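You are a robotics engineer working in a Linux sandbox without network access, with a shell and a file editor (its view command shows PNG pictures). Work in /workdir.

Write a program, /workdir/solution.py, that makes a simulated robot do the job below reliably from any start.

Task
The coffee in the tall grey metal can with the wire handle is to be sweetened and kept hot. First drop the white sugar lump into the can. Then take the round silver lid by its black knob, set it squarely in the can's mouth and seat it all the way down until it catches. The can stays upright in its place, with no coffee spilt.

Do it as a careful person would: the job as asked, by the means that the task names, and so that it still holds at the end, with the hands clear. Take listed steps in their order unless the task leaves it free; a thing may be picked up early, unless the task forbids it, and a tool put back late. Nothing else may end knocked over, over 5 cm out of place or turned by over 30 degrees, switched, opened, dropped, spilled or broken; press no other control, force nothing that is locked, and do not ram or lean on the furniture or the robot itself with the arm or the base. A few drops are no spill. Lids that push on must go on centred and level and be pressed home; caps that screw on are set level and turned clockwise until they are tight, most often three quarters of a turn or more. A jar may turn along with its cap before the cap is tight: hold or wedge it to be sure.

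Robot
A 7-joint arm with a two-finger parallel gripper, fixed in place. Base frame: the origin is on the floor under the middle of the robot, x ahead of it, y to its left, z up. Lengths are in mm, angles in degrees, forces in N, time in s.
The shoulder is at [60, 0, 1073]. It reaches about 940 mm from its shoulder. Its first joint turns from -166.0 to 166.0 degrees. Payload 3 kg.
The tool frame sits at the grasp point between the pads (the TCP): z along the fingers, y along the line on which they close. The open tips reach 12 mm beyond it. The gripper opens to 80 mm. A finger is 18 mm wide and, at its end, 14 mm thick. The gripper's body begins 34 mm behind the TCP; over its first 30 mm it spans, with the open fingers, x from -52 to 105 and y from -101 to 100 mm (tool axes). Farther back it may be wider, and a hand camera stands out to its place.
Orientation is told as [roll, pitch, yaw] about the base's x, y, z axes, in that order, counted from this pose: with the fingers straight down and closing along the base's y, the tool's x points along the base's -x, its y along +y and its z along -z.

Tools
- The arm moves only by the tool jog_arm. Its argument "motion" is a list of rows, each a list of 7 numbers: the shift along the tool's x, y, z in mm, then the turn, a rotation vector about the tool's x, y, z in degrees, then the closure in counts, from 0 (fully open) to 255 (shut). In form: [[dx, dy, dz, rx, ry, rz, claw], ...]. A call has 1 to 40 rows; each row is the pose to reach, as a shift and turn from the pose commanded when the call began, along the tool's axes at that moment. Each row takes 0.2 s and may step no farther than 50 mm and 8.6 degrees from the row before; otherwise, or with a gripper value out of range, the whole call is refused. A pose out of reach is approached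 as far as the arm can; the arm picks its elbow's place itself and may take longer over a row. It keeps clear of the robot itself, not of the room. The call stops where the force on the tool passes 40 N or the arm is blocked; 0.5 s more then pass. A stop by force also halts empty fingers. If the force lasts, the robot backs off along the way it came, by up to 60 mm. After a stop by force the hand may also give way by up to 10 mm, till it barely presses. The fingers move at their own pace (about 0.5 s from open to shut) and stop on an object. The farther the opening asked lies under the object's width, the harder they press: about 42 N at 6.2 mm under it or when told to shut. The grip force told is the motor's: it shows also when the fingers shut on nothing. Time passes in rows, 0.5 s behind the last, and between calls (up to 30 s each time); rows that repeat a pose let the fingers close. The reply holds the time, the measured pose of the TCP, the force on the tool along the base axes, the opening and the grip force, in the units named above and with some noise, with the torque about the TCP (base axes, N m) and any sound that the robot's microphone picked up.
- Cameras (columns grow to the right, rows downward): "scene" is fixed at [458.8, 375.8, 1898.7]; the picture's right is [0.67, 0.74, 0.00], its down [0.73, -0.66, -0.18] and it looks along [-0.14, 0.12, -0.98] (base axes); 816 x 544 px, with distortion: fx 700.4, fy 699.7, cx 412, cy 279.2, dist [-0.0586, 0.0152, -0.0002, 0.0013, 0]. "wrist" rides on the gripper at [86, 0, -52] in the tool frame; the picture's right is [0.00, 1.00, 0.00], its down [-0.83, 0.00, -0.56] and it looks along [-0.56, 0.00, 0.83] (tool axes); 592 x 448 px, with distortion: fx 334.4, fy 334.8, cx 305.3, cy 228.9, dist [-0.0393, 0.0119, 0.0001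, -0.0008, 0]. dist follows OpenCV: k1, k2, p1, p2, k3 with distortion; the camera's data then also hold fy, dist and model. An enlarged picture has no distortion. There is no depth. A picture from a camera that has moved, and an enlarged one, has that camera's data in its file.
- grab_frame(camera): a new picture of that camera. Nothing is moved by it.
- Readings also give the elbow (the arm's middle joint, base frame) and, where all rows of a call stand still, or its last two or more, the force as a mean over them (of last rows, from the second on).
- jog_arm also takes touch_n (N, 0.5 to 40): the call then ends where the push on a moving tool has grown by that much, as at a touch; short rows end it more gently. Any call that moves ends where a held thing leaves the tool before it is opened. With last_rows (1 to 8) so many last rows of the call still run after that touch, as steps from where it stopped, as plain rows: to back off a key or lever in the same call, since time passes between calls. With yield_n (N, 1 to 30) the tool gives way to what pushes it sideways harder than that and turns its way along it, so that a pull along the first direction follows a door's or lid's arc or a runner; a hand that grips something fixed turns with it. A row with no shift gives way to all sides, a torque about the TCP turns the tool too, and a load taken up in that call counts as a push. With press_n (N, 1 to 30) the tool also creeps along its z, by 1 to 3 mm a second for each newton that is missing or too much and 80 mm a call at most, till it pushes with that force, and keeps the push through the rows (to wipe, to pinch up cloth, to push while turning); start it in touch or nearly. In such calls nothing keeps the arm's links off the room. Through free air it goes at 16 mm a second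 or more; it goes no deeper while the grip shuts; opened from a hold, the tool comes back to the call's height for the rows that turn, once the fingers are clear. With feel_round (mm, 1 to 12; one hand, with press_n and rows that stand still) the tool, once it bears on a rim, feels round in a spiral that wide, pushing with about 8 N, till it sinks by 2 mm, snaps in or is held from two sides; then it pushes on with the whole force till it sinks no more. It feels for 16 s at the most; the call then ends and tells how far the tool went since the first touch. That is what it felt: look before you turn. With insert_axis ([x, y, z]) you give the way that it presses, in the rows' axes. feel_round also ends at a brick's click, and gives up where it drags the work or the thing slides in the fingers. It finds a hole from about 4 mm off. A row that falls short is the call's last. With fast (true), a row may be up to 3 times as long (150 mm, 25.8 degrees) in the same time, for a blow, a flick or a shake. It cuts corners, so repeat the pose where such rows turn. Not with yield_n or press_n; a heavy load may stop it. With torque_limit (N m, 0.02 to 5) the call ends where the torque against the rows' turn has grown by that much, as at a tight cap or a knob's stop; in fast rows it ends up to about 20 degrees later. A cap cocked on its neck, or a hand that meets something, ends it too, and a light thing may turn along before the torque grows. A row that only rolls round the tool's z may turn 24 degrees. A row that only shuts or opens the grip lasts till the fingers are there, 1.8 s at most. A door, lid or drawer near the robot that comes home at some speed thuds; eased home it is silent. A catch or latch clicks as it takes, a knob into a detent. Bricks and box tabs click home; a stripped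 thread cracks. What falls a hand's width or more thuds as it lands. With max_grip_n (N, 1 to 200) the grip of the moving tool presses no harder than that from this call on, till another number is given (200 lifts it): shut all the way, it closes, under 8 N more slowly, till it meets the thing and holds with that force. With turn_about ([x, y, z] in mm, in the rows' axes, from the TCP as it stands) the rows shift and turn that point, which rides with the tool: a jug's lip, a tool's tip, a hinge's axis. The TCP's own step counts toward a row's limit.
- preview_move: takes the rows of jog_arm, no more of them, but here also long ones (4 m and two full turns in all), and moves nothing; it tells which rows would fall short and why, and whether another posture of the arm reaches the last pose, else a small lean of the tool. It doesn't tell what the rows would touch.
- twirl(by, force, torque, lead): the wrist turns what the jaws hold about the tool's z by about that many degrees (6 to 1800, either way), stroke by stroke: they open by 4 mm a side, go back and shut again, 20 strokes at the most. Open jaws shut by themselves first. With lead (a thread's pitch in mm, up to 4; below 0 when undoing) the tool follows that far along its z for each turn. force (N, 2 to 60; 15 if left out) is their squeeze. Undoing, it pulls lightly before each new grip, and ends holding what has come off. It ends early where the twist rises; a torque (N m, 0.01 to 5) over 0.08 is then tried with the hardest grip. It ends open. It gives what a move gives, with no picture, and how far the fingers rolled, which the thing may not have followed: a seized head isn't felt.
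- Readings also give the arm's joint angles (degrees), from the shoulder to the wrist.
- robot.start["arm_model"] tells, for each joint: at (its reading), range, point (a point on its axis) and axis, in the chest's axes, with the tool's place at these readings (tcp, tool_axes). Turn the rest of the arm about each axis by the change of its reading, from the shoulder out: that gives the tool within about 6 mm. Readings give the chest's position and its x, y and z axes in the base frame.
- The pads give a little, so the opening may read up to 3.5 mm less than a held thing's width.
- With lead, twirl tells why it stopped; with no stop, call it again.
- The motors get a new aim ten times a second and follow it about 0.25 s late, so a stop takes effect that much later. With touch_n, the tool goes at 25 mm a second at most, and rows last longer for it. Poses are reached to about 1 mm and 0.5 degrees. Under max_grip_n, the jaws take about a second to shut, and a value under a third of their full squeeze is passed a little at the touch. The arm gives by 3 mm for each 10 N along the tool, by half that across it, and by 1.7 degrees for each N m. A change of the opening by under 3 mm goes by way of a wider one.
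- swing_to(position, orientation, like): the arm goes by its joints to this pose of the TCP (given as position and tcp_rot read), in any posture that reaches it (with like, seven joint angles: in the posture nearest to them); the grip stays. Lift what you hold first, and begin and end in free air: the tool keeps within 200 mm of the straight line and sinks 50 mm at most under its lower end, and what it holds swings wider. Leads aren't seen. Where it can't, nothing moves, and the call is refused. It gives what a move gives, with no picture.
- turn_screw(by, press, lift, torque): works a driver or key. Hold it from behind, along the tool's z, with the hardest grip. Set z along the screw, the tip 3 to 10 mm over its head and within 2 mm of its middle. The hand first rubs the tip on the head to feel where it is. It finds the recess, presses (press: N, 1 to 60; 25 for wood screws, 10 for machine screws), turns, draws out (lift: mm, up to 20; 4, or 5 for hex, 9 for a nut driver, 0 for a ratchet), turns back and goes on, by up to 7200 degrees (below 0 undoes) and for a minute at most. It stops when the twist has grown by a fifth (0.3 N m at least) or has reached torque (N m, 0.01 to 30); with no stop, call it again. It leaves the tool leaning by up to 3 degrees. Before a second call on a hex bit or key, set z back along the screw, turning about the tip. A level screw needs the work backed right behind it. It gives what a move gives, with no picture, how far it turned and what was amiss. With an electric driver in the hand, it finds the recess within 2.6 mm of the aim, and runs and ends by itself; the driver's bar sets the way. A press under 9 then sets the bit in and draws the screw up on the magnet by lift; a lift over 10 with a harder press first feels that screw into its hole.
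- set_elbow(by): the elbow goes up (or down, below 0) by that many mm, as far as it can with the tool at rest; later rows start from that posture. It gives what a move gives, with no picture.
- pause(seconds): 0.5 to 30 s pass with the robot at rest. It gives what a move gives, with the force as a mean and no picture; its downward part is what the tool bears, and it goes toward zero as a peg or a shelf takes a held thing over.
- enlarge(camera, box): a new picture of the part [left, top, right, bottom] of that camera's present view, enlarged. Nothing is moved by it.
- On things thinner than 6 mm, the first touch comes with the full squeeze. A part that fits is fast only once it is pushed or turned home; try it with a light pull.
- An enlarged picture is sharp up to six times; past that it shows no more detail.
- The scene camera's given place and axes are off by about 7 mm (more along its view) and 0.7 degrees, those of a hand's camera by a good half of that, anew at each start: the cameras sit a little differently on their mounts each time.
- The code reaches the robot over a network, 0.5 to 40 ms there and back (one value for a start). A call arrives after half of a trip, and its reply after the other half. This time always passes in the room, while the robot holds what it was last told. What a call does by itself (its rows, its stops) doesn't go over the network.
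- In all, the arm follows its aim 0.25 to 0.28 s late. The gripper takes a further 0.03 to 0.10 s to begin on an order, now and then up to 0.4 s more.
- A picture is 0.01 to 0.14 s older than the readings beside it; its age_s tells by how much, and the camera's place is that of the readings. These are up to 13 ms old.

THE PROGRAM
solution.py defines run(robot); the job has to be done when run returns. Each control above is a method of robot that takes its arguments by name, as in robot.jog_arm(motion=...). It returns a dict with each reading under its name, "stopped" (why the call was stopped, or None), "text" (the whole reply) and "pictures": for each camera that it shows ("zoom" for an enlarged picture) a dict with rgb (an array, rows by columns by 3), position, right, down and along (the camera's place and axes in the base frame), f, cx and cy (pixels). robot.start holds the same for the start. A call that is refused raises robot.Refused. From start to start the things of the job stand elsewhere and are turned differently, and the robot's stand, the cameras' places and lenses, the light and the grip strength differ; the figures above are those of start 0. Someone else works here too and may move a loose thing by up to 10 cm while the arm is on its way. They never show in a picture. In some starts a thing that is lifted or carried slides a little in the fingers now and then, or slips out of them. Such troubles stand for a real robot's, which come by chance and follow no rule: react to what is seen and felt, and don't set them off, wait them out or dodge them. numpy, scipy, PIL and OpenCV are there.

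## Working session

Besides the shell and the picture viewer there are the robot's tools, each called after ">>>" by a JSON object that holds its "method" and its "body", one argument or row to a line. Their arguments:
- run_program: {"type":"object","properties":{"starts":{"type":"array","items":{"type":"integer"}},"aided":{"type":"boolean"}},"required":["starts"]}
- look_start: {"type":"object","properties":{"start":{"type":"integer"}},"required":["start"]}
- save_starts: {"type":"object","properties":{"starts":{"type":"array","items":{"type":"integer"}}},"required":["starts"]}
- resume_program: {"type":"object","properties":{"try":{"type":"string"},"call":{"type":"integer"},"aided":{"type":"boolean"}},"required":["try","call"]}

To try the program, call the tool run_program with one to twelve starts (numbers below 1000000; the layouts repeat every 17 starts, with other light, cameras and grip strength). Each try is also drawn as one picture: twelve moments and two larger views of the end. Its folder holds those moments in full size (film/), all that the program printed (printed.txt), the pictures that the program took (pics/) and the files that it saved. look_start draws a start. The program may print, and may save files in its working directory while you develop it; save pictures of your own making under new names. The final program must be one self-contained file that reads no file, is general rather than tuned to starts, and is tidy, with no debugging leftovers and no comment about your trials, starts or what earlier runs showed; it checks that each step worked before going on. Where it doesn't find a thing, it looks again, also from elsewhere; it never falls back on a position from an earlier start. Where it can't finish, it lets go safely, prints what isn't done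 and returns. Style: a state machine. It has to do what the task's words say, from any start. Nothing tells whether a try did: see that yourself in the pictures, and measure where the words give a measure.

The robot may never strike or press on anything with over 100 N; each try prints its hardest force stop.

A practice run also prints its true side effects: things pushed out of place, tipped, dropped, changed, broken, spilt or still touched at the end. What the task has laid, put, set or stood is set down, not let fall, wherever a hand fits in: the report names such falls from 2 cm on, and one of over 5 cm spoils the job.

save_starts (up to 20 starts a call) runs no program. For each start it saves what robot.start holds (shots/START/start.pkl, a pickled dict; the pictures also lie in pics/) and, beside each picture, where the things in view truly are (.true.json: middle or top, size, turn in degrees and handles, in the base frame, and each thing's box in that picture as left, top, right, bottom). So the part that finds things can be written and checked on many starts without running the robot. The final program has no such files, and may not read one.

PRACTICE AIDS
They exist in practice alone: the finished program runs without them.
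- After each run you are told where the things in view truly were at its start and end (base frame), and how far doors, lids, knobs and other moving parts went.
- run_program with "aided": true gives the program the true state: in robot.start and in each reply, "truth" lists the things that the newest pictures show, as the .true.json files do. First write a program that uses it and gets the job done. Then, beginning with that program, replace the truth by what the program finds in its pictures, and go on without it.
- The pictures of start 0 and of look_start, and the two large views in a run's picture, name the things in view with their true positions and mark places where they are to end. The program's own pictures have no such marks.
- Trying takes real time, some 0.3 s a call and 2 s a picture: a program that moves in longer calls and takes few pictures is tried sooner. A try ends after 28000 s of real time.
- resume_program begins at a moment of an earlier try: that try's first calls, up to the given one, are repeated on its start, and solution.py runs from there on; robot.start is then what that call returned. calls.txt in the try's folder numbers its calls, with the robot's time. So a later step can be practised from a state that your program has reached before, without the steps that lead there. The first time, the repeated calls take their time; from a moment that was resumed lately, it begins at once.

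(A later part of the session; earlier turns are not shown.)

```bash
cd /workdir; ls; ls dev runs; cat dev/build.sh; cat dev/p1_head.py
```

```text
dev
pics
runs
shots
solution.py
start0
dev:
base.py
build.sh
clean.py
dbg.py
ex1.py
ex2.py
ex3.py
ex4.py
ex5.py
fit1.py
geo.py
mont.py
p1_head.py
p2_fit.py
p3_arm.py
p4_job.py
pl.py
t_coarse.py
x0.npy

runs:
002_start0
003_start0
004_start0
005_start0
006_start0
009_start0
#!/bin/bash
cd /workdir
cat dev/p1_head.py dev/p2_fit.py dev/p3_arm.py dev/p4_job.py > dev/clean.py
cp dev/clean.py solution.py
if [ "$1" != clean ]; then
python3 - <<'PY' >> solution.py
import re
s=open('/workdir/dev/p4_job.py').read(); s=s[s.index('# States'):]
print('STATE_NAMES =',[n for n in re.findall(r'^    def (\w+)\(self\)',s,re.M) if n!='can_heights'])
PY
cat dev/dbg.py >> solution.py
fi
python3 -c "exec(open('/workdir/solution.py').read())"
"""Drop the sugar lump into the coffee can, then press the lid onto the can.

The scene camera tells roughly where things are. The wrist camera, whose
mount is calibrated on the can's rim, measures each thing right before it is
used. Lengths are in mm, angles in degrees, forces in N; base frame.
"""
import itertools
import math

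import cv2
import numpy as np
from scipy import ndimage
from scipy.optimize import least_squares
from scipy.spatial.transform import Rotation

# The things. A lid's place is the middle of the circle of its upper edge,
# the can's is the middle of its rim, the lump's is its own middle.
LID_R = 47.5
LID_EDGE = 6.0          # upper edge above the underside
KNOB_R = 11.0
KNOB_RISE = 20.0        # the knob's widest ring above the upper edge
RIM_R = 43.5
CAN_R = 62.0
CAN_HEIGHT = 170.0
LUMP_SIZES = ((18.0, 18.0, 14.0), (18.0, 14.0, 18.0))   # flat, or on its side

# The heights within which a worktop is searched.
WORKTOP_RANGE = (730.0, 970.0)

UP = np.array([0.0, 0.0, 1.0])
FINGERS_DOWN = np.diag([-1.0, 1.0, -1.0])


# ------------------------------------------------------------------ geometry

def turn(rotvec):
    return Rotation.from_rotvec(rotvec, degrees=True).as_matrix()


def heading(angle):
    return np.array([math.cos(math.radians(angle)), math.sin(math.radians(angle)), 0.0])


def circle(radius, count=48):
    angles = np.arange(count) * 2 * np.pi / count
    return radius * np.c_[np.cos(angles), np.sin(angles), np.zeros(count)]


def at_height(point, z):
    return np.array([point[0], point[1], z], float)


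def apart(a, b):
    """The horizontal distance between two points."""
    return math.hypot(a[0] - b[0], a[1] - b[1])


def tool_axes(yaw, pitch=0.0):
    """Fingers down; the wrist camera looks towards yaw, and pitch raises its gaze."""
    return turn(yaw * UP) @ turn([0.0, -pitch, 0.0]) @ FINGERS_DOWN


def angle_between(a, b):
    return math.degrees(Rotation.from_matrix(a.T @ b).magnitude())


# ------------------------------------------------------------------ pictures

class View:
    """A picture with its camera; mount is a correction (shift, turn) in camera axes."""

    def __init__(self, picture, mount=np.zeros(6)):
        self.picture = picture
        self.rgb = np.asarray(picture["rgb"], np.float32)
        self.grey = self.rgb.mean(2)
        self.focal = np.array([picture["f"], picture.get("fy", picture["f"])])
        self.middle = np.array([picture["cx"], picture["cy"]])
        self.dist = np.array(picture.get("dist", np.zeros(5)), float)
        self.given_position = np.array(picture["position"], float)
        axes = np.array([picture["right"], picture["down"], picture["along"]], float).T
        self.given_axes = Rotation.from_matrix(axes).as_matrix()
        self.remount(mount)

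    def remount(self, mount):
        self.position = self.given_position + self.given_axes @ mount[:3]
        self.axes = self.given_axes @ turn(mount[3:])

    def project(self, points):
        """Pixels of points; those far outside the view get a place off the picture."""
        local = (np.asarray(points, float) - self.position) @ self.axes
        depth = np.maximum(local[..., 2], 1e-3)
        x = np.clip(local[..., 0] / depth, -2, 2)
        y = np.clip(local[..., 1] / depth, -2, 2)
        k1, k2, p1, p2, k3 = self.dist
        r2 = x * x + y * y
        gain = 1 + r2 * (k1 + r2 * (k2 + r2 * k3))
        u = x * gain + 2 * p1 * x * y + p2 * (r2 + 2 * x * x)
        v = y * gain + 2 * p2 * x * y + p1 * (r2 + 2 * y * y)
        return np.stack([u, v], -1) * self.focal + self.middle

    def pixels(self, uv):
        """Grey values at pixels, NaN where covered or outside the picture."""
        return ndimage.map_coordinates(self.grey, [uv[..., 1], uv[..., 0]], order=1, cval=np.nan)

    def shade(self, points):
        return self.pixels(self.project(points))

    def cover(self, points):
        """Blanks the part of the picture that a convex body with these corners hides."""
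        mask = np.zeros(self.grey.shape, np.uint8)
        cv2.fillConvexPoly(mask, cv2.convexHull(np.round(self.project(points)).astype(np.int32)), 1)
        self.grey[mask > 0] = np.nan

    def along_ray(self, point, z):
        """The point at height z that is seen in the same place as the given one."""
        ray = point - self.position
        return self.position + ray * (z - self.position[2]) / ray[2]

    def pixel_size(self, point):
        return np.linalg.norm(point - self.position) / self.focal[0]


class Plan:
    """A view redrawn to scale as if seen from above, true for the height of centre."""

    def __init__(self, view, centre, half, step):
        offsets = np.arange(-half, half + step / 2, step)
        x, y = np.meshgrid(centre[0] + offsets, centre[1] + offsets)
        self.step = step
        self.points = np.stack([x, y, np.full_like(x, centre[2])], -1)
        uv = view.project(self.points).astype(np.float32)
        rows, columns = view.grey.shape
        self.seen = (uv >= 0).all(-1) & (uv <= [columns - 1, rows - 1]).all(-1)
        self.rgb = cv2.remap(view.rgb, uv, None, cv2.INTER_LINEAR, borderMode=cv2.BORDER_REPLICATE)
        self.grey = self.rgb.mean(2)

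    def blur(self, image, sigma):
        return cv2.GaussianBlur(image, (0, 0), sigma / self.step)

    def disc(self, radius):
        size = 2 * round(radius / self.step) + 1
        return cv2.getStructuringElement(cv2.MORPH_ELLIPSE, (size, size))

    def ring_mean(self, image, inner, outer):
        reach = math.ceil(outer / self.step)
        distance = np.hypot(*np.mgrid[-reach:reach + 1, -reach:reach + 1]) * self.step
        kernel = ((distance >= inner) & (distance <= outer)).astype(np.float32)
        return cv2.filter2D(image, -1, kernel / kernel.sum())

    def peaks(self, response, spacing, count):
        """The places of the highest local maxima of a response."""
        top = (response == cv2.dilate(response, self.disc(spacing))) & self.seen & (response > 0)
        return self.points[top][np.argsort(-response[top])[:count]]


def contrast(bright, dark):
    """Between -1 and 1, whatever the exposure; 0 where nothing is seen."""
    return np.nan_to_num((bright - dark) / (bright + dark + 20.0))


def climb(score, start, step, dimensions=2):
    """Moves a point over a shrinking grid to the best score nearby: (score, point)."""
    best = (score(start), start)
    for size in (step, step / 2, step / 4):
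        for _ in range(3):
            moves = size * np.r_[np.eye(3)[:dimensions], -np.eye(3)[:dimensions]]
            trial = max(((score(best[1] + m), best[1] + m) for m in moves), key=lambda t: t[0])
            if trial[0] <= best[0]:
                break
            best = trial
    return best


def ranked(found, least, spacing):
    """The points of (score, point) pairs, best first, without weak ones and doubles."""
    points = []
    for score, point in sorted(found, key=lambda t: -t[0]):
        if score >= least and all(apart(point, other) > spacing for other in points):
            points.append(point)
    return points


# ------------------------------------------------------- finding things roughly

RING = circle(1.0)


def lid_score(view, centre):
    """A smooth bright disc with a sharp edge and a dark knob over its middle."""
    margin = max(2.5, 1.8 * view.pixel_size(centre))
    radii = np.array([30.0, 37.0, LID_R - margin, LID_R + margin])
    inner, middle, edge, outside = view.shade(centre + radii[:, None, None] * RING)
    knob = view.shade(centre + (KNOB_RISE + 2) * UP + 0.55 * KNOB_R * RING[::6])
    if np.isnan(outside).mean() > 0.4 or np.isnan(knob).any():
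        return 0.0
    sharp = np.clip(abs(contrast(edge, outside)) / 0.25, 0, 1).mean()
    rough = abs(contrast(inner, middle)) + abs(contrast(middle, edge))
    dark = contrast(np.nanmedian(middle), np.percentile(knob, 75))
    return sharp * (1 - np.clip(rough / 0.3, 0, 1).mean()) * np.clip(dark / 0.35, 0, 1)


def find_lid(view, around, half, heights):
    """Places where the lid may be, best first."""
    plan = Plan(view, at_height(around, np.mean(heights) + KNOB_RISE), half, 2.0)
    knobs = contrast(plan.ring_mean(plan.grey, 15, 30), plan.ring_mean(plan.grey, 0, 7))
    found = []
    for knob in plan.peaks(knobs, 12, 40):
        places = [view.along_ray(knob, z + KNOB_RISE + 2) - (KNOB_RISE + 2) * UP for z in heights]
        found.append(max(((lid_score(view, p), p) for p in places), key=lambda t: t[0]))
    found.sort(key=lambda t: -t[0])
    return ranked([climb(lambda p: lid_score(view, p), p, 3.0) for _, p in found[:5]], 0.25, 30)


def rim_score(view, centre):
    """A thin bright ring."""
    pixel = view.pixel_size(centre)
    radii = RIM_R + np.array([-1.0, 0.0, 1.0]) * max(3.0, 2.6 * pixel)
    inside, rim, outside = view.shade(centre + radii[:, None, None] * RING)
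    ridge = 0.7 * contrast(rim, inside) + 0.3 * contrast(rim, outside)
    ridge = np.minimum(ridge, 2 * np.minimum(contrast(rim, inside), contrast(rim, outside)))
    return np.clip(ridge / 0.2, -0.3, 1).mean()


def coffee_score(view, centre):
    """How much of the mouth shows something nearly black."""
    inside = view.shade(centre + np.array([6.0, 14.0, 22.0, 30.0])[:, None, None] * RING)
    black = 0.16 * np.nanpercentile(view.grey[::4, ::4], 80)
    return np.mean(np.nan_to_num(inside, nan=255.0) < black)


def find_can(view, around, half, heights):
    """Places where the can's rim may be, best first."""
    found = []
    level = np.mean(heights)
    plan = Plan(view, at_height(around, level), half, 1.25)
    lines = contrast(plan.grey, cv2.morphologyEx(plan.grey, cv2.MORPH_OPEN, plan.disc(4)))
    lines = np.minimum(lines, 0.2).astype(np.float32) * plan.seen
    for z in heights:
        radius = RIM_R * (view.position[2] - level) / (view.position[2] - z)
        rings = (plan.ring_mean(lines, radius - 1.3, radius + 1.3)
                 - plan.ring_mean(lines, radius - 16, radius - 4))
        for point in plan.peaks(rings, 10, 4):
            score, point = climb(lambda p: rim_score(view, p), view.along_ray(point, z), 1.0)
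            found.append((score * (0.6 + min(0.4, coffee_score(view, point))), point))
    return ranked(found, 0.35, 40)


def lump_score(view, centre):
    """A small, evenly white patch with darker things all round it."""
    inside = view.shade(centre + np.array([2.0, 5.5])[:, None, None] * RING[::4])
    slant = apart(centre, view.position) / (view.position[2] - centre[2])
    outside = view.shade(centre + (np.array([16.0, 21.0]) + 6 * slant)[:, None, None] * RING)
    if np.isnan(inside).any() or np.isnan(outside).mean() > 0.4:
        return 0.0
    u, v = np.round(view.project(centre)).astype(int)
    colour = view.rgb[v, u]
    white = np.clip(2.0 - (colour.max() - colour.min()) / (0.22 * colour.max() + 1), 0, 1)
    return white * contrast(np.percentile(inside, 15), np.nanpercentile(outside, 80))


def find_lump(view, around, half):
    """Places at the height of around where the lump may be, best first."""
    plan = Plan(view, around, half, 1.5)
    white = plan.blur(plan.rgb.min(2), 1.0)
    core = plan.blur(cv2.erode(white, plan.disc(4.5)), 1.5)
    blobs = (core - plan.ring_mean(white, 18, 26)).astype(np.float32)
    found = [climb(lambda p: lump_score(view, p), p, 2.0) for p in plan.peaks(blobs, 12, 20)]
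    return ranked(found, 0.1, 15)
```

```bash
cd /workdir; cat dev/p2_fit.py; cat dev/p3_arm.py
```

```text
# ------------------------------------------------------ measuring things finely

class Fit:
    """A measured pose; support is the share of the outline that lies on a seen edge."""

    def __init__(self, centre, axes=np.eye(3), support=0.0):
        self.centre = np.array(centre, float)
        self.axes = axes
        self.support = support
        self.mount = None
        self.shape = None

    @property
    def tilt(self):
        return math.degrees(math.acos(min(1.0, self.axes[2, 2])))

    @property
    def yaw(self):
        return math.degrees(math.atan2(self.axes[1, 0], self.axes[0, 0]))


class Round:
    """A circle's outline: a bright line (the can's rim) or a fall in brightness (the lid)."""

    def __init__(self, radius, is_line):
        self.radius = radius
        self.is_line = is_line

    def outline(self, view, fit):
        outward = circle(1.0, 96)
        return self.radius * outward, np.cross(UP, outward)


class Block:
    """The silhouette of a box."""
    is_line = False

    def __init__(self, size):
        self.size = np.array(size)
        self.corners = np.array(list(itertools.product((-0.5, 0.5), repeat=3))) * size

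    def outline(self, view, fit):
        uv = view.project(fit.centre + self.corners @ fit.axes.T).astype(np.float32)
        hull = self.corners[cv2.convexHull(uv, clockwise=True, returnPoints=False).ravel()]
        points, tangents = [], []
        for a, b in zip(hull, np.roll(hull, -1, 0)):
            ends = view.project(fit.centre + np.array([a, b]) @ fit.axes.T)
            share = np.linalg.norm(ends[1] - ends[0]) * view.pixel_size(fit.centre) / self.size[0]
            for t in np.linspace(0.18, 0.82, min(10, round(8 * share))):
                points.append(a + t * (b - a))
                tangents.append((b - a) / np.linalg.norm(b - a))
        return np.reshape(points, (-1, 3)), np.reshape(tangents, (-1, 3))


RIM = Round(RIM_R, is_line=True)
LID = Round(LID_R, is_line=False)


def trace(view, shape, fit, reach):
    """Seeks the outline within reach (mm) of its predicted place.

    Returns the points of the shape that should show, their normals and found
    places in the picture, and which of them were found.
    """
    body, tangents = shape.outline(view, fit)
    points = fit.centre + body @ fit.axes.T
    uv = view.project(points)
    along = view.project(points + 0.5 * tangents @ fit.axes.T) - uv
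    normals = along[:, ::-1] * [-1, 1] / (np.linalg.norm(along, axis=1, keepdims=True) + 1e-9)
    pixel = view.pixel_size(fit.centre)
    span = round(4 * max(2.0, reach / pixel))
    side = round(4 * max(2.5, 2.4 / pixel)) if shape.is_line else 8
    offsets = np.arange(-span - side, span + side + 1) / 4
    profile = view.pixels(uv[:, None] + offsets[:, None] * normals[:, None])
    shows = np.isfinite(profile).all(1)
    profile = np.nan_to_num(profile)
    level = ndimage.gaussian_filter1d(profile, 16, axis=1) + 20
    if shape.is_line:
        smooth = ndimage.gaussian_filter1d(profile, side / 4, axis=1)
        flanks = np.maximum(np.roll(smooth, side, 1), np.roll(smooth, -side, 1))
        strength = (smooth - flanks) / level
    else:
        strength = -12 * ndimage.gaussian_filter1d(profile, 3, axis=1, order=1) / level
    strength = strength[:, side:-side]
    best = strength.argmax(1)
    found = (strength.max(1) > 0.06) & (best > 0) & (best < 2 * span)
    places = uv + (best[:, None] - span) / 4 * normals
    return body[shows], normals[shows], places[shows], found[shows]


def fit_shape(views, shape, guess, spread, reaches, calibrate=False):
    """Fits a shape's pose to its outline in the views.

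    spread: how far the guess is trusted, as three shifts and three turns.
    reaches: how far the outline is sought in each round.
    calibrate: also fits the mount of the camera that took all the views.
    """
    spread = np.r_[spread, [4.0] * 3, [0.5] * 3] if calibrate else np.array(spread, float)

    def posed(x):
        change = x * spread
        fit = Fit(guess.centre + change[:3], turn(change[3:6]) @ guess.axes)
        fit.shape = shape
        if calibrate:
            fit.mount = change[6:]
            for view in views:
                view.remount(fit.mount)
        return fit

    def misses(x, traces):
        fit = posed(x)
        return [((view.project(fit.centre + body @ fit.axes.T) - places) * normals).sum(1)[found]
                for view, (body, normals, places, found) in zip(views, traces)]

    def residuals(x, traces, scale):
        miss = np.concatenate(misses(x, traces))
        return np.r_[np.sign(miss) * scale * np.sqrt(np.log1p((miss / scale) ** 2)), x]

    x = np.zeros(len(spread))
    for reach in reaches:
        fit = posed(x)
        traces = [trace(view, shape, fit, reach) for view in views]
        if min(len(body) for body, *_ in traces) < 12:
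            return fit
        scale = max(0.7, 0.25 * reach / views[0].pixel_size(fit.centre))
        x = least_squares(residuals, x, args=(traces, scale), max_nfev=25).x
    supports = [np.sum(abs(miss) < max(1.0, 0.5 / view.pixel_size(fit.centre))) / len(body)
                for view, miss, (body, *_) in zip(views, misses(x, traces), traces)]
    fit = posed(x)
    fit.support = min(supports)
    return fit


def fit_lump(views, guess, height_spread):
    """The best fitting way in which the lump may lie near guess."""
    spread = [8, 8, height_spread, 0, 0, 40]
    foot = guess[2] - LUMP_SIZES[0][2] / 2
    fits = []
    for size, yaws in zip(LUMP_SIZES, ((0, 30, 60), (0, 45, 90, 135))):
        for yaw in yaws:
            start = Fit(at_height(guess, foot + size[2] / 2), turn(yaw * UP))
            fits.append(fit_shape(views, Block(size), start, spread, (7, 4, 2, 1.5)))
        if max(fit.support for fit in fits) > 0.9:
            break
    return max(fits, key=lambda fit: fit.support)


def best_fit(fits, least):
    """The fit with the most support (the first of equals), if that is enough."""
    best = None
    for fit in fits:
        if fit.support >= least and (best is None or fit.support > best.support):
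            best = fit
            if fit.support > 0.95:
                break
    return best


def crossing(views, points):
    """Where the rays from each view's camera through its point come closest."""
    matrix, vector = np.zeros((3, 3)), np.zeros(3)
    for view, point in zip(views, points):
        ray = (point - view.position) / np.linalg.norm(point - view.position)
        across = np.eye(3) - np.outer(ray, ray)
        matrix += across
        vector += across @ point
    return np.linalg.solve(matrix + 1e-6 * np.eye(3), vector + 1e-6 * points[-1])


def spot_can(view, around, half, heights):
    fits = (fit_shape([view], RIM, Fit(place), [20, 20, np.ptp(heights) + 1, 0, 0, 0], (5, 3, 2))
            for place in find_can(view, around, half, heights)[:3])
    return best_fit(fits, 0.55)


def spot_lid(view, around, half, heights):
    tilt = 10 if view.pixel_size(at_height(around, np.mean(heights))) < 1.3 else 0
    fits = (fit_shape([view], LID, Fit(place), [30, 30, 80, tilt, tilt, 0], (8, 5, 3, 2))
            for place in find_lid(view, around, half, heights)[:3])
    return best_fit(fits, 0.6)


def spot_lump(view, around, half):
    return best_fit((fit_lump([view], place, 0) for place in find_lump(view, around, half)[:6]), 0.8)


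# ------------------------------------------------------------------- the arm

TIP_REACH = 12.0        # of the fingertips beyond the TCP
FULL_OPENING = 80.0


class Pose:
    """A place and axes of the tool."""

    def __init__(self, position, axes):
        self.position = np.array(position, float)
        self.axes = axes

    def shifted(self, shift):
        return Pose(self.position + shift, self.axes)

    def backed_off(self, distance):
        return self.shifted(-distance * self.axes[:, 2])

    def towards(self, other, share):
        rotvec = Rotation.from_matrix(other.axes @ self.axes.T).as_rotvec(degrees=True)
        return Pose(self.position + share * (other.position - self.position),
                    turn(share * rotvec) @ self.axes)

    def to_base(self, points):
        return self.position + np.asarray(points) @ self.axes.T


class Arm:
    """Moves in base coordinates, and keeps the latest readings."""

    def __init__(self, robot):
        self.robot = robot
        self.mount = np.zeros(6)
        self.claw = 0
        self.sounds = ""
        self.read(robot.start)
        self.aim = self.pose
        model = robot.start["arm_model"]
        shoulder, elbow, wrist = (np.array(model["point"][i]) for i in (1, 3, 5))
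        along = np.array(model["tool_axes"]) @ (wrist - model["tcp"])
        self.shoulder = shoulder + robot.start["chest position"]
        self.span = np.linalg.norm(elbow - shoulder) + np.linalg.norm(wrist - elbow)
        self.wrist_behind = abs(along[2])
        self.wrist_aside = math.hypot(along[0], along[1])

    def read(self, reply):
        rotation = Rotation.from_euler("xyz", reply["tcp_rot"], degrees=True)
        self.pose = Pose(reply["position"], rotation.as_matrix() @ FINGERS_DOWN)
        self.opening = reply["gripper_width"]
        self.force = np.array(reply.get("mean force", reply["wrist_force"]), float)
        self.stopped = reply["stopped"]
        self.sounds += " " + str(reply.get("heard") or "")

    def bearing(self, point):
        return math.degrees(math.atan2(point[1] - self.shoulder[1], point[0] - self.shoulder[0]))

    def slack(self, pose):
        """How far the arm is from being stretched at a pose."""
        to_shoulder = self.shoulder - pose.backed_off(self.wrist_behind).position
        along = to_shoulder @ pose.axes[:, 2]
        across = math.sqrt(max(0.0, to_shoulder @ to_shoulder - along ** 2))
        return self.span - math.hypot(along, across - self.wrist_aside)

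    def within_reach(self, pose):
        """The pose, drawn in towards the shoulder as far as needed."""
        inward = -heading(self.bearing(pose.position))
        while self.slack(pose) < 15 and apart(pose.position, self.shoulder) > 300:
            pose = pose.shifted(4 * inward)
        return pose

    def jog(self, poses, **options):
        """Runs through the poses as rows; tells whether all of them ran."""
        for first in range(0, len(poses), 40):
            rows = []
            for pose in poses[first:first + 40]:
                shift = self.aim.axes.T @ (pose.position - self.aim.position)
                rotvec = Rotation.from_matrix(self.aim.axes.T @ pose.axes).as_rotvec(degrees=True)
                rows.append([*map(float, shift), *map(float, rotvec), self.claw])
            self.read(self.robot.jog_arm(motion=rows, **options))
            astray = np.linalg.norm(self.pose.position - pose.position) > 4
            self.aim = self.pose if self.stopped or astray else pose
            if self.stopped:
                return False
        return True

    def move(self, *waypoints, step=40.0, **options):
        """Goes along straight lines, and comes to rest at the last waypoint."""
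        poses, start = [], self.aim
        for goal in waypoints:
            count = math.ceil(max(np.linalg.norm(goal.position - start.position) / step,
                                  angle_between(start.axes, goal.axes) / 8.0, 1))
            poses += [start.towards(goal, (i + 1) / count) for i in range(count)]
            start = goal
        return self.jog(poses + [start] * 2, **options)

    def settle(self, goal, tolerance=0.6):
        """Goes to a pose and takes out what the arm misses it by."""
        for _ in range(4):
            if not self.move(goal, step=20.0):
                return False
            if (np.linalg.norm(self.pose.position - goal.position) < tolerance
                    and angle_between(self.pose.axes, goal.axes) < 0.6):
                break
            self.aim = self.pose
        return True

    def feel_to(self, goal, force=3.0):
        """Goes slowly to a pose; tells whether it got there without touching anything."""
        return self.move(goal, step=5.0, touch_n=force)

    def press(self, force, rows, **options):
        self.jog([self.aim] * rows, press_n=force, **options)
        self.aim = self.pose

    def set_opening(self, opening):
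        """The fingers take this opening during the next move."""
        self.claw = round(255 * (1 - opening / FULL_OPENING))

    def grip(self, opening, **options):
        self.set_opening(opening)
        self.jog([self.aim] * 2, **options)

    def look(self, camera="wrist"):
        picture = self.robot.grab_frame(camera=camera)["pictures"][camera]
        if camera == "scene":
            return View(picture)
        view = View(picture, self.mount)
        for side in (-1, 1):
            view.cover(self.pose.to_base([(x, side * (self.opening / 2 + y), z) for x in (-10, 10)
                                          for y, z in ((-1, 13), (16, 13), (-1, -30), (42, -30))]))
        return view


# ------------------------------------------------------------ choosing a grasp

def grid(xs, ys, z):
    return np.array([(x, y, z) for x in xs for y in ys], float)


HAND_BODY = np.r_[grid((-30, 0, 30), np.linspace(-101, 101, 13), -34),      # palm
                  grid((-52,), (-22, 0, 22), -36),                           # box on its back
                  grid((55, 80, 105), (-24, 0, 24), -38)]                    # camera


def fingertips(opening):
    ys = opening / 2 + np.array([0.0, 7.0, 14.0])
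    return grid((-9, 0, 9), np.r_[ys, -ys], TIP_REACH)


def cylinder_gap(points, top, radius):
    """Distances from an upright cylinder with that top; below 0 inside it."""
    across = np.hypot(*(points[:, :2] - top[:2]).T) - radius
    above = points[:, 2] - top[2]
    return np.hypot(np.maximum(across, 0), np.maximum(above, 0)) + np.minimum(np.maximum(across, above), 0)


class Surroundings:
    """What stands around a thing: known cylinders, and whatever doesn't look like worktop."""
    CLUTTER_HEIGHT = 28.0

    def __init__(self, view, centre, radius, ground, cylinders):
        self.ground = ground
        self.cylinders = cylinders
        self.plan = plan = Plan(view, at_height(centre, ground + 10), 180, 2.0)
        red, green, blue = np.moveaxis(plan.blur(plan.rgb, 3.0), 2, 0)
        total = red + green + blue + 30
        looks = np.dstack([(green - red) / total / 0.055, (green - blue) / total / 0.06,
                           np.log(total) / 0.9])
        distance = np.hypot(*np.moveaxis(plan.points[..., :2] - centre[:2], 2, 0))
        worktop = np.median(looks[(distance > radius) & (distance < radius + 30)], axis=0)
        clutter = (np.linalg.norm(looks - worktop, axis=2) > 1) & (distance > radius) & plan.seen
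        for top, width in cylinders:
            clutter &= np.hypot(*np.moveaxis(plan.points[..., :2] - top[:2], 2, 0)) > width + 6
        self.clutter = cv2.morphologyEx(clutter.astype(np.uint8), cv2.MORPH_OPEN, plan.disc(2))
        self.free = cv2.distanceTransform(1 - self.clutter, cv2.DIST_L2, 3) * plan.step

    def free_radius(self, points):
        cells = (points[:, :2] - self.plan.points[0, 0, :2]) / self.plan.step
        return ndimage.map_coordinates(self.free, cells.T[::-1], order=1, mode="nearest")

    def gap(self, points):
        """The least distance of the points from anything that stands on the ground."""
        above = np.maximum(points[:, 2] - self.ground - self.CLUTTER_HEIGHT, 0)
        gaps = [np.hypot(self.free_radius(points), above)]
        gaps += [cylinder_gap(points, top, radius) for top, radius in self.cylinders]
        return np.min(gaps)

    def risk(self, path, opening):
        """A cost for how closely the hand passes things on a path that ends in a grasp."""
        poses = [a.towards(b, share) for a, b in zip(path, path[1:]) for share in (0.25, 0.5, 0.75, 1)]
        body = np.concatenate([pose.to_base(HAND_BODY) for pose in poses])
        tips = np.concatenate([pose.to_base(fingertips(opening)) for pose in poses])
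        body_gap = min(self.gap(body), body[:, 2].min() - self.ground)
        overhang = np.mean(self.free_radius(path[-1].to_base(HAND_BODY)) < 5)
        return max(0, 16 - body_gap) ** 2 / 4 + max(0, 10 - self.gap(tips)) ** 2 / 2 + 10 * overhang
```

```bash
cd /workdir; cat dev/p4_job.py; cat dev/dbg.py; cat dev/mont.py
```

```text
# ----------------------------------------------------------- the loose things

class Lump:
    name = "sugar lump"
    opening = 34.0
    squeeze = 15.0
    widths = (9.0, 27.0)
    radius = 18.0
    hover = 50.0

    def spot(self, view, around, half, worktop):
        return spot_lump(view, at_height(around, worktop + 7), half)

    def measure(self, views, earlier):
        """Its pose from an earlier view and a close one; None if they disagree."""
        close = spot_lump(views[1], earlier.centre, 30)
        if close is None:
            return None
        close.centre = crossing(views, [earlier.centre, close.centre])
        fits = (fit_shape(views, Block(size), Fit(close.centre, turn(yaw * UP) @ close.axes),
                          [4, 4, 8, 0, 0, 15], (3, 2, 1.5))
                for size, yaw in zip(LUMP_SIZES + LUMP_SIZES[1:], (0, 0, 90)))
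        return best_fit(fits, 0.6)

    def confirm(self, view, fit):
        return best_fit([fit_shape([view], fit.shape, fit, [4, 4, 1, 0, 0, 10], (4, 2, 1.5))], 0.55)

    def ground(self, fit):
        return fit.centre[2] - fit.shape.size[2] / 2

    def yaws(self, fit):
        """The yaws at which the fingers meet two faces, each with a cost."""
        return [(fit.yaw + side + skew, abs(skew)) for side in range(0, 360, 90) for skew in (0, -10, 10)]

    def grasp(self, fit, yaw, pitch):
        axes = tool_axes(yaw, pitch)
        lowest = (fingertips(self.opening) @ axes.T)[:, 2].min()
        rise = self.ground(fit) + 2.5 - lowest - fit.centre[2]
        return Pose(fit.centre - axes[:, 2] * rise / -axes[2, 2], axes)


class Lid:
    name = "lid"
    opening = 46.0
    squeeze = 200.0
    widths = (6.0, 26.0)
    radius = LID_R + 8
    hover = 45.0

    def spot(self, view, around, half, worktop):
        for low, high in ((-30, 100), (100, 300)):
            fit = spot_lid(view, around, half, worktop + np.arange(low, high, 12.0))
            if fit is not None:
                return fit
        return None

    def measure(self, views, earlier):
        """Its pose from an earlier view and a close one; None if they disagree."""
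        close = fit_shape(views[1:], LID, earlier, [8, 8, 8, 8, 8, 0], (10, 5, 3, 2))
        return best_fit([fit_shape(views, LID, close, [4, 4, 4, 5, 5, 0], (3, 2))], 0.55)

    def confirm(self, view, fit):
        return best_fit([fit_shape([view], LID, fit, [3, 3, 2, 1, 1, 0], (4, 2, 1.5))], 0.5)

    def ground(self, fit):
        return fit.centre[2] - LID_EDGE

    def yaws(self, fit):
        return [(yaw, 0) for yaw in range(0, 360, 15)]

    def grasp(self, fit, yaw, pitch):
        normal = fit.axes[:, 2] if fit.tilt > 3 else UP
        return Pose(fit.centre + KNOB_RISE * normal, upright(normal).T @ tool_axes(yaw, pitch))


def upright(normal):
    """The shortest turn that brings a direction to the vertical."""
    axis = np.cross(normal, UP)
    size = np.linalg.norm(axis)
    return turn(axis / max(size, 1e-9) * math.degrees(math.atan2(size, normal[2])))


# ---------------------------------------------------------- the state machine

class Job:
    """Each state is a method that does one step, checks it and returns the next state."""
    MOST_VISITS = 10
    TRAVEL_HEIGHT = 75.0    # of the TCP above the can's rim
    SEARCH_HALF = 950.0

    def __init__(self, robot):
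        self.arm = Arm(robot)
        self.first_scene = View(robot.start["pictures"]["scene"])
        self.lump, self.lid = Lump(), Lid()
        self.thing = self.lump      # the thing being fetched
        self.places = {}            # where each loose thing was last seen
        self.worktop = None
        self.can = None
        self.sighting = None        # the thing's latest fit, and the view from above
        self.overview = None
        self.choice = None          # yaw and pitch of the grasp
        self.blocked = []           # choices at which the hand touched something
        self.path = []              # from the travel height down to the grasp
        self.lid_in_hand = None
        self.may_be_in_can = False
        self.presses = 0
        self.sweetened = False
        self.closed = False

    def run(self):
        state, visits = self.survey, {}
        while state is not None:
            key = (state.__name__, self.thing.name)
            visits[key] = visits.get(key, 0) + 1
            if visits[key] > self.MOST_VISITS:
                state = self.give_up(f"too many tries at '{state.__name__}' with the {self.thing.name}")
                continue
            try:
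                state = state()
            except self.arm.robot.Refused as refusal:
                state = self.give_up(f"a move was refused: {refusal}")
        if not self.sweetened:
            print("Not done: the sugar lump is not in the can.")
        if not self.closed:
            print("Not done: the lid is not seated on the can.")
        if self.sweetened and self.closed:
            print("Done: the sugar is in the coffee and the lid has caught.")

    # Helpers

    @property
    def travel_z(self):
        return self.can[2] + self.TRAVEL_HEIGHT

    def holding(self):
        return self.arm.claw == 255 and self.thing.widths[0] < self.arm.opening < self.thing.widths[1]

    def rise(self):
        """Takes the hand up to the travel height, back along its path if it came by one."""
        arm = self.arm
        z = arm.pose.position[2]
        way = [pose for pose in reversed(self.path[:-1]) if pose.position[2] > z + 3]
        if not way and self.can is not None and z < self.travel_z - 10:
            way = [arm.within_reach(Pose(at_height(arm.aim.position, self.travel_z), arm.aim.axes))]
        arrived = not way or arm.move(*way)
        if arrived:
            self.path = []
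        return arrived

    def travel(self, goal):
        """Goes to a pose without passing under the travel height on the way."""
        arm = self.arm
        if not self.rise():
            return False
        way = [arm.within_reach(goal)]
        if arm.pose.position[2] > goal.position[2] + 60:
            way.insert(0, Pose(at_height(arm.aim.position, goal.position[2] + 50), arm.aim.axes))
        return arm.move(*way)

    def above(self, point, before, z, swing=0.0, pitch=0.0):
        """A pose short of a point, with the wrist camera turned to it."""
        yaw = self.arm.bearing(point) + swing
        return Pose(at_height(point, z) - before * heading(yaw), tool_axes(yaw, pitch))

    def stand_back(self, bearing):
        z = self.arm.pose.position[2] if self.can is None else self.travel_z + 60
        place = at_height(self.arm.shoulder + 400 * heading(bearing), z)
        self.travel(Pose(place, tool_axes(bearing)))

    def views_around(self, first=None):
        """Pictures of the whole place, with the arm standing elsewhere each time."""
        arm = self.arm
        yield first or arm.look("scene")
        bearing = arm.bearing(arm.pose.position if self.can is None else self.can)
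        for swing in (15, 45, -20):
            self.stand_back(bearing + swing)
            yield arm.look("scene")
            yield arm.look()

    def over_can(self, height):
        """Holds the tool over the can, tilted as the thing in the fingers needs it."""
        goal = self.above(self.can, 0, self.can[2] + height, pitch=self.choice[1])
        return self.travel(goal)

    def track_can(self, view):
        """Updates the can's place from a view of its rim; tells whether it showed."""
        fit = fit_shape([view], RIM, Fit(self.can), [4, 4, 0, 0, 0, 0], (6, 3, 2))
        if fit.support < 0.6:
            return False
        self.can = fit.centre
        return True

    def see_held_lid(self, view):
        """Measures the lid in the fingers, which it may have slid in."""
        pose = self.arm.pose
        guess = Fit(pose.to_base(self.lid_in_hand.centre), pose.axes @ self.lid_in_hand.axes)
        starts = ((0, (3, 2, 1.5)), (0, (10, 6, 3, 2)), (-12, (10, 6, 3, 2)), (12, (10, 6, 3, 2)))
        fits = (fit_shape([view], LID, swung(guess, pose, angle), [5, 5, 5, 6, 6, 0], reaches)
                for angle, reaches in starts)
        fit = best_fit(fits, 0.55)
        if fit is not None:
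            self.lid_in_hand = Fit(pose.axes.T @ (fit.centre - pose.position), pose.axes.T @ fit.axes)
        return fit

    def seating_pose(self, height):
        """The tool's pose that holds the lid level and centred, so high above its seat."""
        axes = self.arm.aim.axes
        axes = upright(axes @ self.lid_in_hand.axes[:, 2]) @ axes
        return Pose(self.can + (LID_EDGE + height) * UP - axes @ self.lid_in_hand.centre, axes)

    def give_up(self, reason):
        """Sets down what is held where it was taken from, and takes the hand away."""
        print(f"Giving up: {reason}.")
        arm = self.arm
        try:
            if self.holding():
                top, hover, grasp = self.way_down(self.sighting, *self.choice)
                if self.travel(top) and arm.move(hover):
                    arm.feel_to(grasp.shifted(-3 * UP))
                arm.grip(self.thing.opening)
                self.path = [top, hover, grasp]
            if self.can is not None:
                self.stand_back(arm.bearing(self.can) + 15)
        except arm.robot.Refused as refusal:
            print(f"The hand could not be withdrawn: {refusal}")

    def way_down(self, fit, yaw, pitch):
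        """The poses at the travel height, just over the thing, and at the grasp."""
        grasp = self.thing.grasp(fit, yaw, pitch)
        hover = grasp.backed_off(self.thing.hover)
        top = Pose(at_height(hover.position, max(self.travel_z, hover.position[2])), grasp.axes)
        distance = apart(top.position, self.can)
        if hover.position[2] < self.can[2] and distance < 190:
            top = top.shifted((190 / distance - 1) * at_height(top.position - self.can, 0))
        return [self.arm.within_reach(top), hover, grasp]

    def choose_grasp(self, fit):
        """The yaw and pitch that are in reach and keep the hand clearest; None if none is."""
        cylinders = [(self.can, CAN_R + 2), (self.can - CAN_HEIGHT * UP, CAN_R + 28)]
        if self.thing is self.lump:
            lid = self.places[self.lid]
            cylinders += [(lid + 3 * UP, LID_R), (lid + (KNOB_RISE + 6) * UP, KNOB_R)]
        near = Surroundings(self.overview, fit.centre, self.thing.radius,
                            self.thing.ground(fit), cylinders)
        bearing = self.arm.bearing(fit.centre)
        options = []
        for (yaw, cost), pitch in itertools.product(self.thing.yaws(fit), (0, 6, 12, 18, 25)):
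            swing = (yaw - bearing + 180) % 360 - 180
            path = self.way_down(fit, yaw, pitch)
            slack = min(self.arm.slack(pose) for pose in path)
            if abs(swing) > 105 or slack < 6:
                continue
            cost += near.risk(path, self.thing.opening) + pitch + abs(swing) / 15 + max(0, 15 - slack)
            cost += sum(200 * math.exp(-(angle_between(path[-1].axes, axes) / 20) ** 2)
                        for axes in self.blocked)
            options.append((cost, (yaw, pitch)))
        return min(options)[1] if options else None

    # States: getting to know the place

    def survey(self):
        """Finds the lid, which also gives the worktop's height, and the can."""
        middle = self.arm.shoulder
        for view in self.views_around(self.first_scene):
            if self.worktop is None:
                lid = spot_lid(view, middle, self.SEARCH_HALF, np.arange(*WORKTOP_RANGE, 15.0))
                if lid is None:
                    continue
                self.places[self.lid] = lid.centre
                self.worktop = self.lid.ground(lid)
            can = spot_can(view, middle, self.SEARCH_HALF, self.can_heights())
            if can is not None:
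                self.can = can.centre
                lump = self.lump.spot(view, middle, self.SEARCH_HALF, self.worktop)
                if lump is not None:
                    self.places[self.lump] = lump.centre
                return self.measure_can
        return self.give_up("the lid was not found" if self.worktop is None else "the can was not found")

    def can_heights(self):
        return self.worktop + CAN_HEIGHT + np.arange(-10, 140, 15.0)

    def search_can(self):
        for view in self.views_around():
            can = spot_can(view, self.arm.shoulder, self.SEARCH_HALF, self.can_heights())
            if can is not None:
                self.can = at_height(can.centre, self.can[2])
                if not self.arm.mount.any():
                    return self.measure_can
                self.travel(self.above(self.can, -10, self.can[2] + 95))
                can = spot_can(self.arm.look(), self.can, 90, [self.can[2]])
                self.can = self.can if can is None else at_height(can.centre, self.can[2])
                return self.carry if self.holding() else self.look_down
        return self.give_up("the can was not found")

    def measure_can(self):
        """Looks at the rim from four sides, which also calibrates the wrist camera."""
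        arm = self.arm
        self.travel(self.above(self.can, 25, self.can[2] + 85))
        views = [arm.look()]
        rim = spot_can(views[0], self.can, 150, self.can[2] + np.arange(-45, 46, 9.0))
        if rim is None:
            return self.search_can
        rise = rim.centre[2] - self.can[2]
        self.can = rim.centre
        for before, swing, pitch in ((35, 0, 28), (0, -55, 0), (0, 55, 0)):
            arm.move(self.above(self.can, before, self.can[2] + 68, swing, pitch))
            views.append(arm.look())
        fit = fit_shape(views, RIM, rim, [10, 10, 10, 0, 0, 0], (12, 8, 4, 2, 1.5), calibrate=True)
        if fit.support < 0.5:
            return self.measure_can
        self.worktop += rise + fit.centre[2] - self.can[2]
        self.can, arm.mount = fit.centre, fit.mount
        return self.look_down if self.lump in self.places else self.search

    # States: fetching the lump or the lid

    def search(self):
        """Looks everywhere for the thing."""
        for view in self.views_around():
            fit = self.thing.spot(view, self.arm.shoulder, self.SEARCH_HALF, self.worktop)
            if fit is not None:
                self.places[self.thing] = fit.centre
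                return self.look_down
        if self.thing is self.lump and self.may_be_in_can:
            return self.sweeten_done
        return self.give_up(f"the {self.thing.name} was not found")

    def look_down(self):
        """Finds the thing from the travel height, and chooses how to grasp it."""
        arm, place = self.arm, self.places[self.thing]
        self.rise()
        arm.set_opening(FULL_OPENING)
        self.travel(self.above(place, 45, max(self.travel_z, place[2] + 100)))
        self.overview = view = arm.look()
        lid = self.lid.spot(view, self.places[self.lid], 170, self.worktop)
        if lid is not None:
            self.places[self.lid] = lid.centre
        fit = lid if self.thing is self.lid else self.lump.spot(view, place, 170, self.worktop)
        if fit is None:
            return self.search
        self.sighting, self.places[self.thing] = fit, fit.centre
        self.choice = self.choose_grasp(fit)
        return self.reach if self.choice else self.give_up(f"the {self.thing.name} is out of reach")

    def reach(self):
        """Brings the open fingers around the thing, looking again on the way and at the end."""
        arm, thing = self.arm, self.thing
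        self.path = self.way_down(self.sighting, *self.choice)
        arm.set_opening(thing.opening)
        if not arm.move(*self.path[:2]):
            self.blocked.append(self.path[1].axes)
            return self.look_down
        fit = thing.measure([self.overview, arm.look()], self.sighting)
        if fit is None:
            return self.look_down
        twist = (fit.yaw - self.sighting.yaw + 45) % 90 - 45 if thing is self.lump else 0
        self.sighting, self.choice = fit, (self.choice[0] + twist, self.choice[1])
        self.path = self.way_down(fit, *self.choice)
        for _ in range(3):
            grasp = self.path[-1]
            if not arm.feel_to(grasp):
                if arm.pose.position[2] > grasp.position[2] + 4:
                    self.blocked.append(grasp.axes)
                    return self.look_down
                arm.move(arm.pose.shifted(2 * UP))
            fit = thing.confirm(arm.look(), fit)
            if fit is None:
                return self.look_down
            self.sighting = fit
            self.path = self.way_down(fit, *self.choice)
            if apart(self.path[-1].position, arm.pose.position) < 1.5:
                break
            arm.aim = arm.pose
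        return self.grasp

    def grasp(self):
        arm = self.arm
        arm.grip(0, max_grip_n=self.thing.squeeze)
        if not self.holding():
            arm.grip(self.thing.opening)
            return self.look_down
        if self.thing is self.lid:
            pose, fit = arm.pose, self.sighting
            self.lid_in_hand = Fit(pose.axes.T @ (fit.centre - pose.position), pose.axes.T @ fit.axes)
        self.blocked, arm.sounds = [], ""
        return self.carry

    def carry(self):
        """Takes the thing over the can, and checks that both are where they should be."""
        arm = self.arm
        arrived = self.over_can(self.TRAVEL_HEIGHT if self.thing is self.lump else 92)
        if not self.holding():
            return self.lost
        if not arrived:
            return self.carry
        view = arm.look()
        if self.thing is self.lid:
            lid = self.see_held_lid(view)
            if lid is None:
                return self.put_back
            view.cover(lid.centre + np.r_[circle(LID_R + 1), circle(LID_R + 1) - (LID_EDGE + 1) * UP]
                       @ lid.axes.T)
        if not self.track_can(view):
            return self.search_can
        return self.drop_lump if self.thing is self.lump else self.align_lid

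    def lost(self):
        """The thing has left the fingers."""
        arm = self.arm
        arm.grip(self.thing.opening)
        position = arm.pose.position
        print(f"The {self.thing.name} slipped out of the fingers.")
        if self.thing is self.lump:
            distance = apart(position, self.can)
            if distance < RIM_R - 20 and position[2] < self.can[2] + 15:
                return self.sweeten_done
            self.may_be_in_can = distance < CAN_R + 20 and "thud" not in arm.sounds
        self.places[self.thing] = at_height(position, self.worktop)
        return self.look_down

    def put_back(self):
        """Sets the thing down where it was taken from, to grasp it anew."""
        arm = self.arm
        top, hover, grasp = self.way_down(self.sighting, *self.choice)
        if self.travel(top):
            self.path = [top, hover, grasp]
            if arm.move(hover):
                arm.feel_to(grasp.shifted(-3 * UP))
        arm.grip(self.thing.opening)
        return self.look_down

    # States: the sugar

    def drop_lump(self):
        """Lets the lump go inside the can's mouth."""
        arm = self.arm
        axes = tool_axes(arm.bearing(self.can))
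        arrived = (arm.move(Pose(self.can + 30 * UP, axes), step=20.0)
                   and arm.feel_to(Pose(self.can - 12 * UP, axes)))
        if not self.holding():
            return self.lost
        if not arrived:
            return self.carry
        arm.grip(arm.opening + 10)
        self.rise()
        arm.grip(0)
        return self.drop_lump if self.holding() else self.sweeten_done

    def sweeten_done(self):
        self.sweetened = True
        self.thing, self.blocked = self.lid, []
        return self.look_down

    # States: the lid

    def align_lid(self):
        """Holds the lid level and centred just over the mouth."""
        arm = self.arm
        for height in (14, 8, 6, 6):
            arm.settle(self.seating_pose(height))
            if not self.holding():
                return self.lost
            lid = self.see_held_lid(arm.look())
            if lid is None:
                return self.carry
            if height < 10 and apart(lid.centre, self.can) < 1.0 and lid.tilt < 1.5:
                break
        return self.press_lid

    def press_lid(self):
        """Sets the lid on the mouth and presses until it catches."""
        arm = self.arm
        arm.sounds = ""
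        arm.feel_to(self.seating_pose(-8))
        if not self.holding():
            return self.lost
        arm.press(min(20 + 5 * self.presses, 30), 12)
        if "snap" not in arm.sounds and self.holding():
            arm.press(25, 20, feel_round=4)
        self.presses += 1
        arm.press(2, 8)
        if "snap" in arm.sounds and "pop" not in arm.sounds:
            return self.release_lid
        return self.carry if self.holding() else self.lost

    def release_lid(self):
        """Lets go, and sees that the lid has stayed level and centred on the can."""
        arm = self.arm
        arm.grip(self.lid.opening)
        self.rise()
        guess = Fit(self.can + LID_EDGE * UP)
        lid = fit_shape([arm.look()], LID, guess, [5, 5, 5, 5, 5, 0], (6, 3, 2))
        askew = lid.support > 0.5 and (np.linalg.norm(lid.centre - guess.centre) > 5 or lid.tilt > 4)
        if askew or "pop" in arm.sounds:
            self.places[self.lid] = lid.centre
            return self.look_down
        self.closed = True
        return self.withdraw

    def withdraw(self):
        self.stand_back(self.arm.bearing(self.can) + 15)


def swung(fit, pose, angle):
    """A held thing's pose after it has swung about the line on which the fingers close."""
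    rotation = turn(angle * pose.axes[:, 1])
    return Fit(pose.position + rotation @ (fit.centre - pose.position), rotation @ fit.axes)


def run(robot):
    Job(robot).run()


# ---- development tracing
import pickle as _pk, functools as _ft
np.set_printoptions(suppress=True, precision=1, linewidth=200)
_LOG = []
def _fmt(v):
    if isinstance(v, Fit): return f"Fit({v.centre} yaw {v.yaw:.1f} tilt {v.tilt:.1f} sup {v.support:.2f}{' mount '+str(np.round(v.mount,2).tolist()) if v.mount is not None else ''})"
    return getattr(v, '__name__', str(v))
def _wrap(owner, name):
    f = getattr(owner, name) if owner else globals()[name]
    @_ft.wraps(f)
    def g(*a, **k):
        r = f(*a, **k)
        if name != 'fit_shape' or k.get('calibrate') or (a[1] is RIM and a[3][2] == 0) or a[3] == [5, 5, 5, 5, 5, 0]: print('   ', name, '->', _fmt(r))
        return r
    if owner: setattr(owner, name, g)
    else: globals()[name] = g
for _n in ('spot_can', 'spot_lid', 'spot_lump', 'fit_shape'): _wrap(None, _n)
for _c in (Lump, Lid):
    for _n in ('measure', 'confirm'): _wrap(_c, _n)
for _n in ('see_held_lid', 'choose_grasp'): _wrap(Job, _n)
def _state(name):
    f = getattr(Job, name)
    @_ft.wraps(f)
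    def g(self, *a):
        print('STATE', name, self.thing.name, 'worktop', None if self.worktop is None else round(self.worktop, 1), 'can', self.can)
        return f(self, *a)
    setattr(Job, name, g)
for _n in STATE_NAMES: _state(_n)
class _Spy:
    def __init__(s, r): s._r = r; s.start = r.start; s.Refused = r.Refused; s.n = 0; _LOG.append(('start', {}, r.start))
    def __getattr__(s, name):
        def call(**k):
            rep = getattr(s._r, name)(**k); s.n += 1; _LOG.append((name, k, rep))
            o = {a: b for a, b in k.items() if a != 'motion'}
            if 'position' in rep:
                extra = [l for l in rep['text'].split('\n') if l.split(':')[0] not in ('time_s','position','tcp_rot','wrist_force','mean force','wrist_torque','gripper_width','finger_force','joint angles','elbow','chest position','chest axes') and not l.startswith('joints allow')]
                print(f"  #{s.n} {name} {len(k.get('motion', []))} {o or ''} t={rep['time_s']} p={rep['position']} r={rep['tcp_rot']} F={rep.get('mean force', rep['wrist_force'])} w={rep['gripper_width']} g={rep['finger_force']}", *extra)
            else: print(f"  #{s.n} {name} {o}", [(t['name'], t['centre'], t.get('yaw'), t.get('tilt')) for t in rep.get('truth', []) if t['name'] in ('sugar lump', 'milk can', 'milk can lid')] or '')
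            return rep
        return call
def run(robot):
    try: Job(_Spy(robot)).run()
    finally: _pk.dump(_LOG, open('log.pkl', 'wb'))
import sys
from PIL import Image, ImageDraw
def mont(files,out,cols=3,scale=1.0):
    ims=[Image.open(f).convert('RGB') for f in files]
    ims=[i.resize((int(i.width*scale),int(i.height*scale)),Image.LANCZOS) for i in ims]
    w=max(i.width for i in ims);h=max(i.height for i in ims)
    W=Image.new('RGB',(w*min(cols,len(ims)),h*((len(ims)+cols-1)//cols)))
    for k,i in enumerate(ims):
        ImageDraw.Draw(i).text((3,3),'/'.join(files[k].split('/')[-3:]),fill=(255,255,0))
        W.paste(i,((k%cols)*w,(k//cols)*h))
    W.save(out)
if __name__=='__main__':
    mont(sys.argv[3:],'/workdir/pics/t.png',int(sys.argv[1]),float(sys.argv[2]))
```

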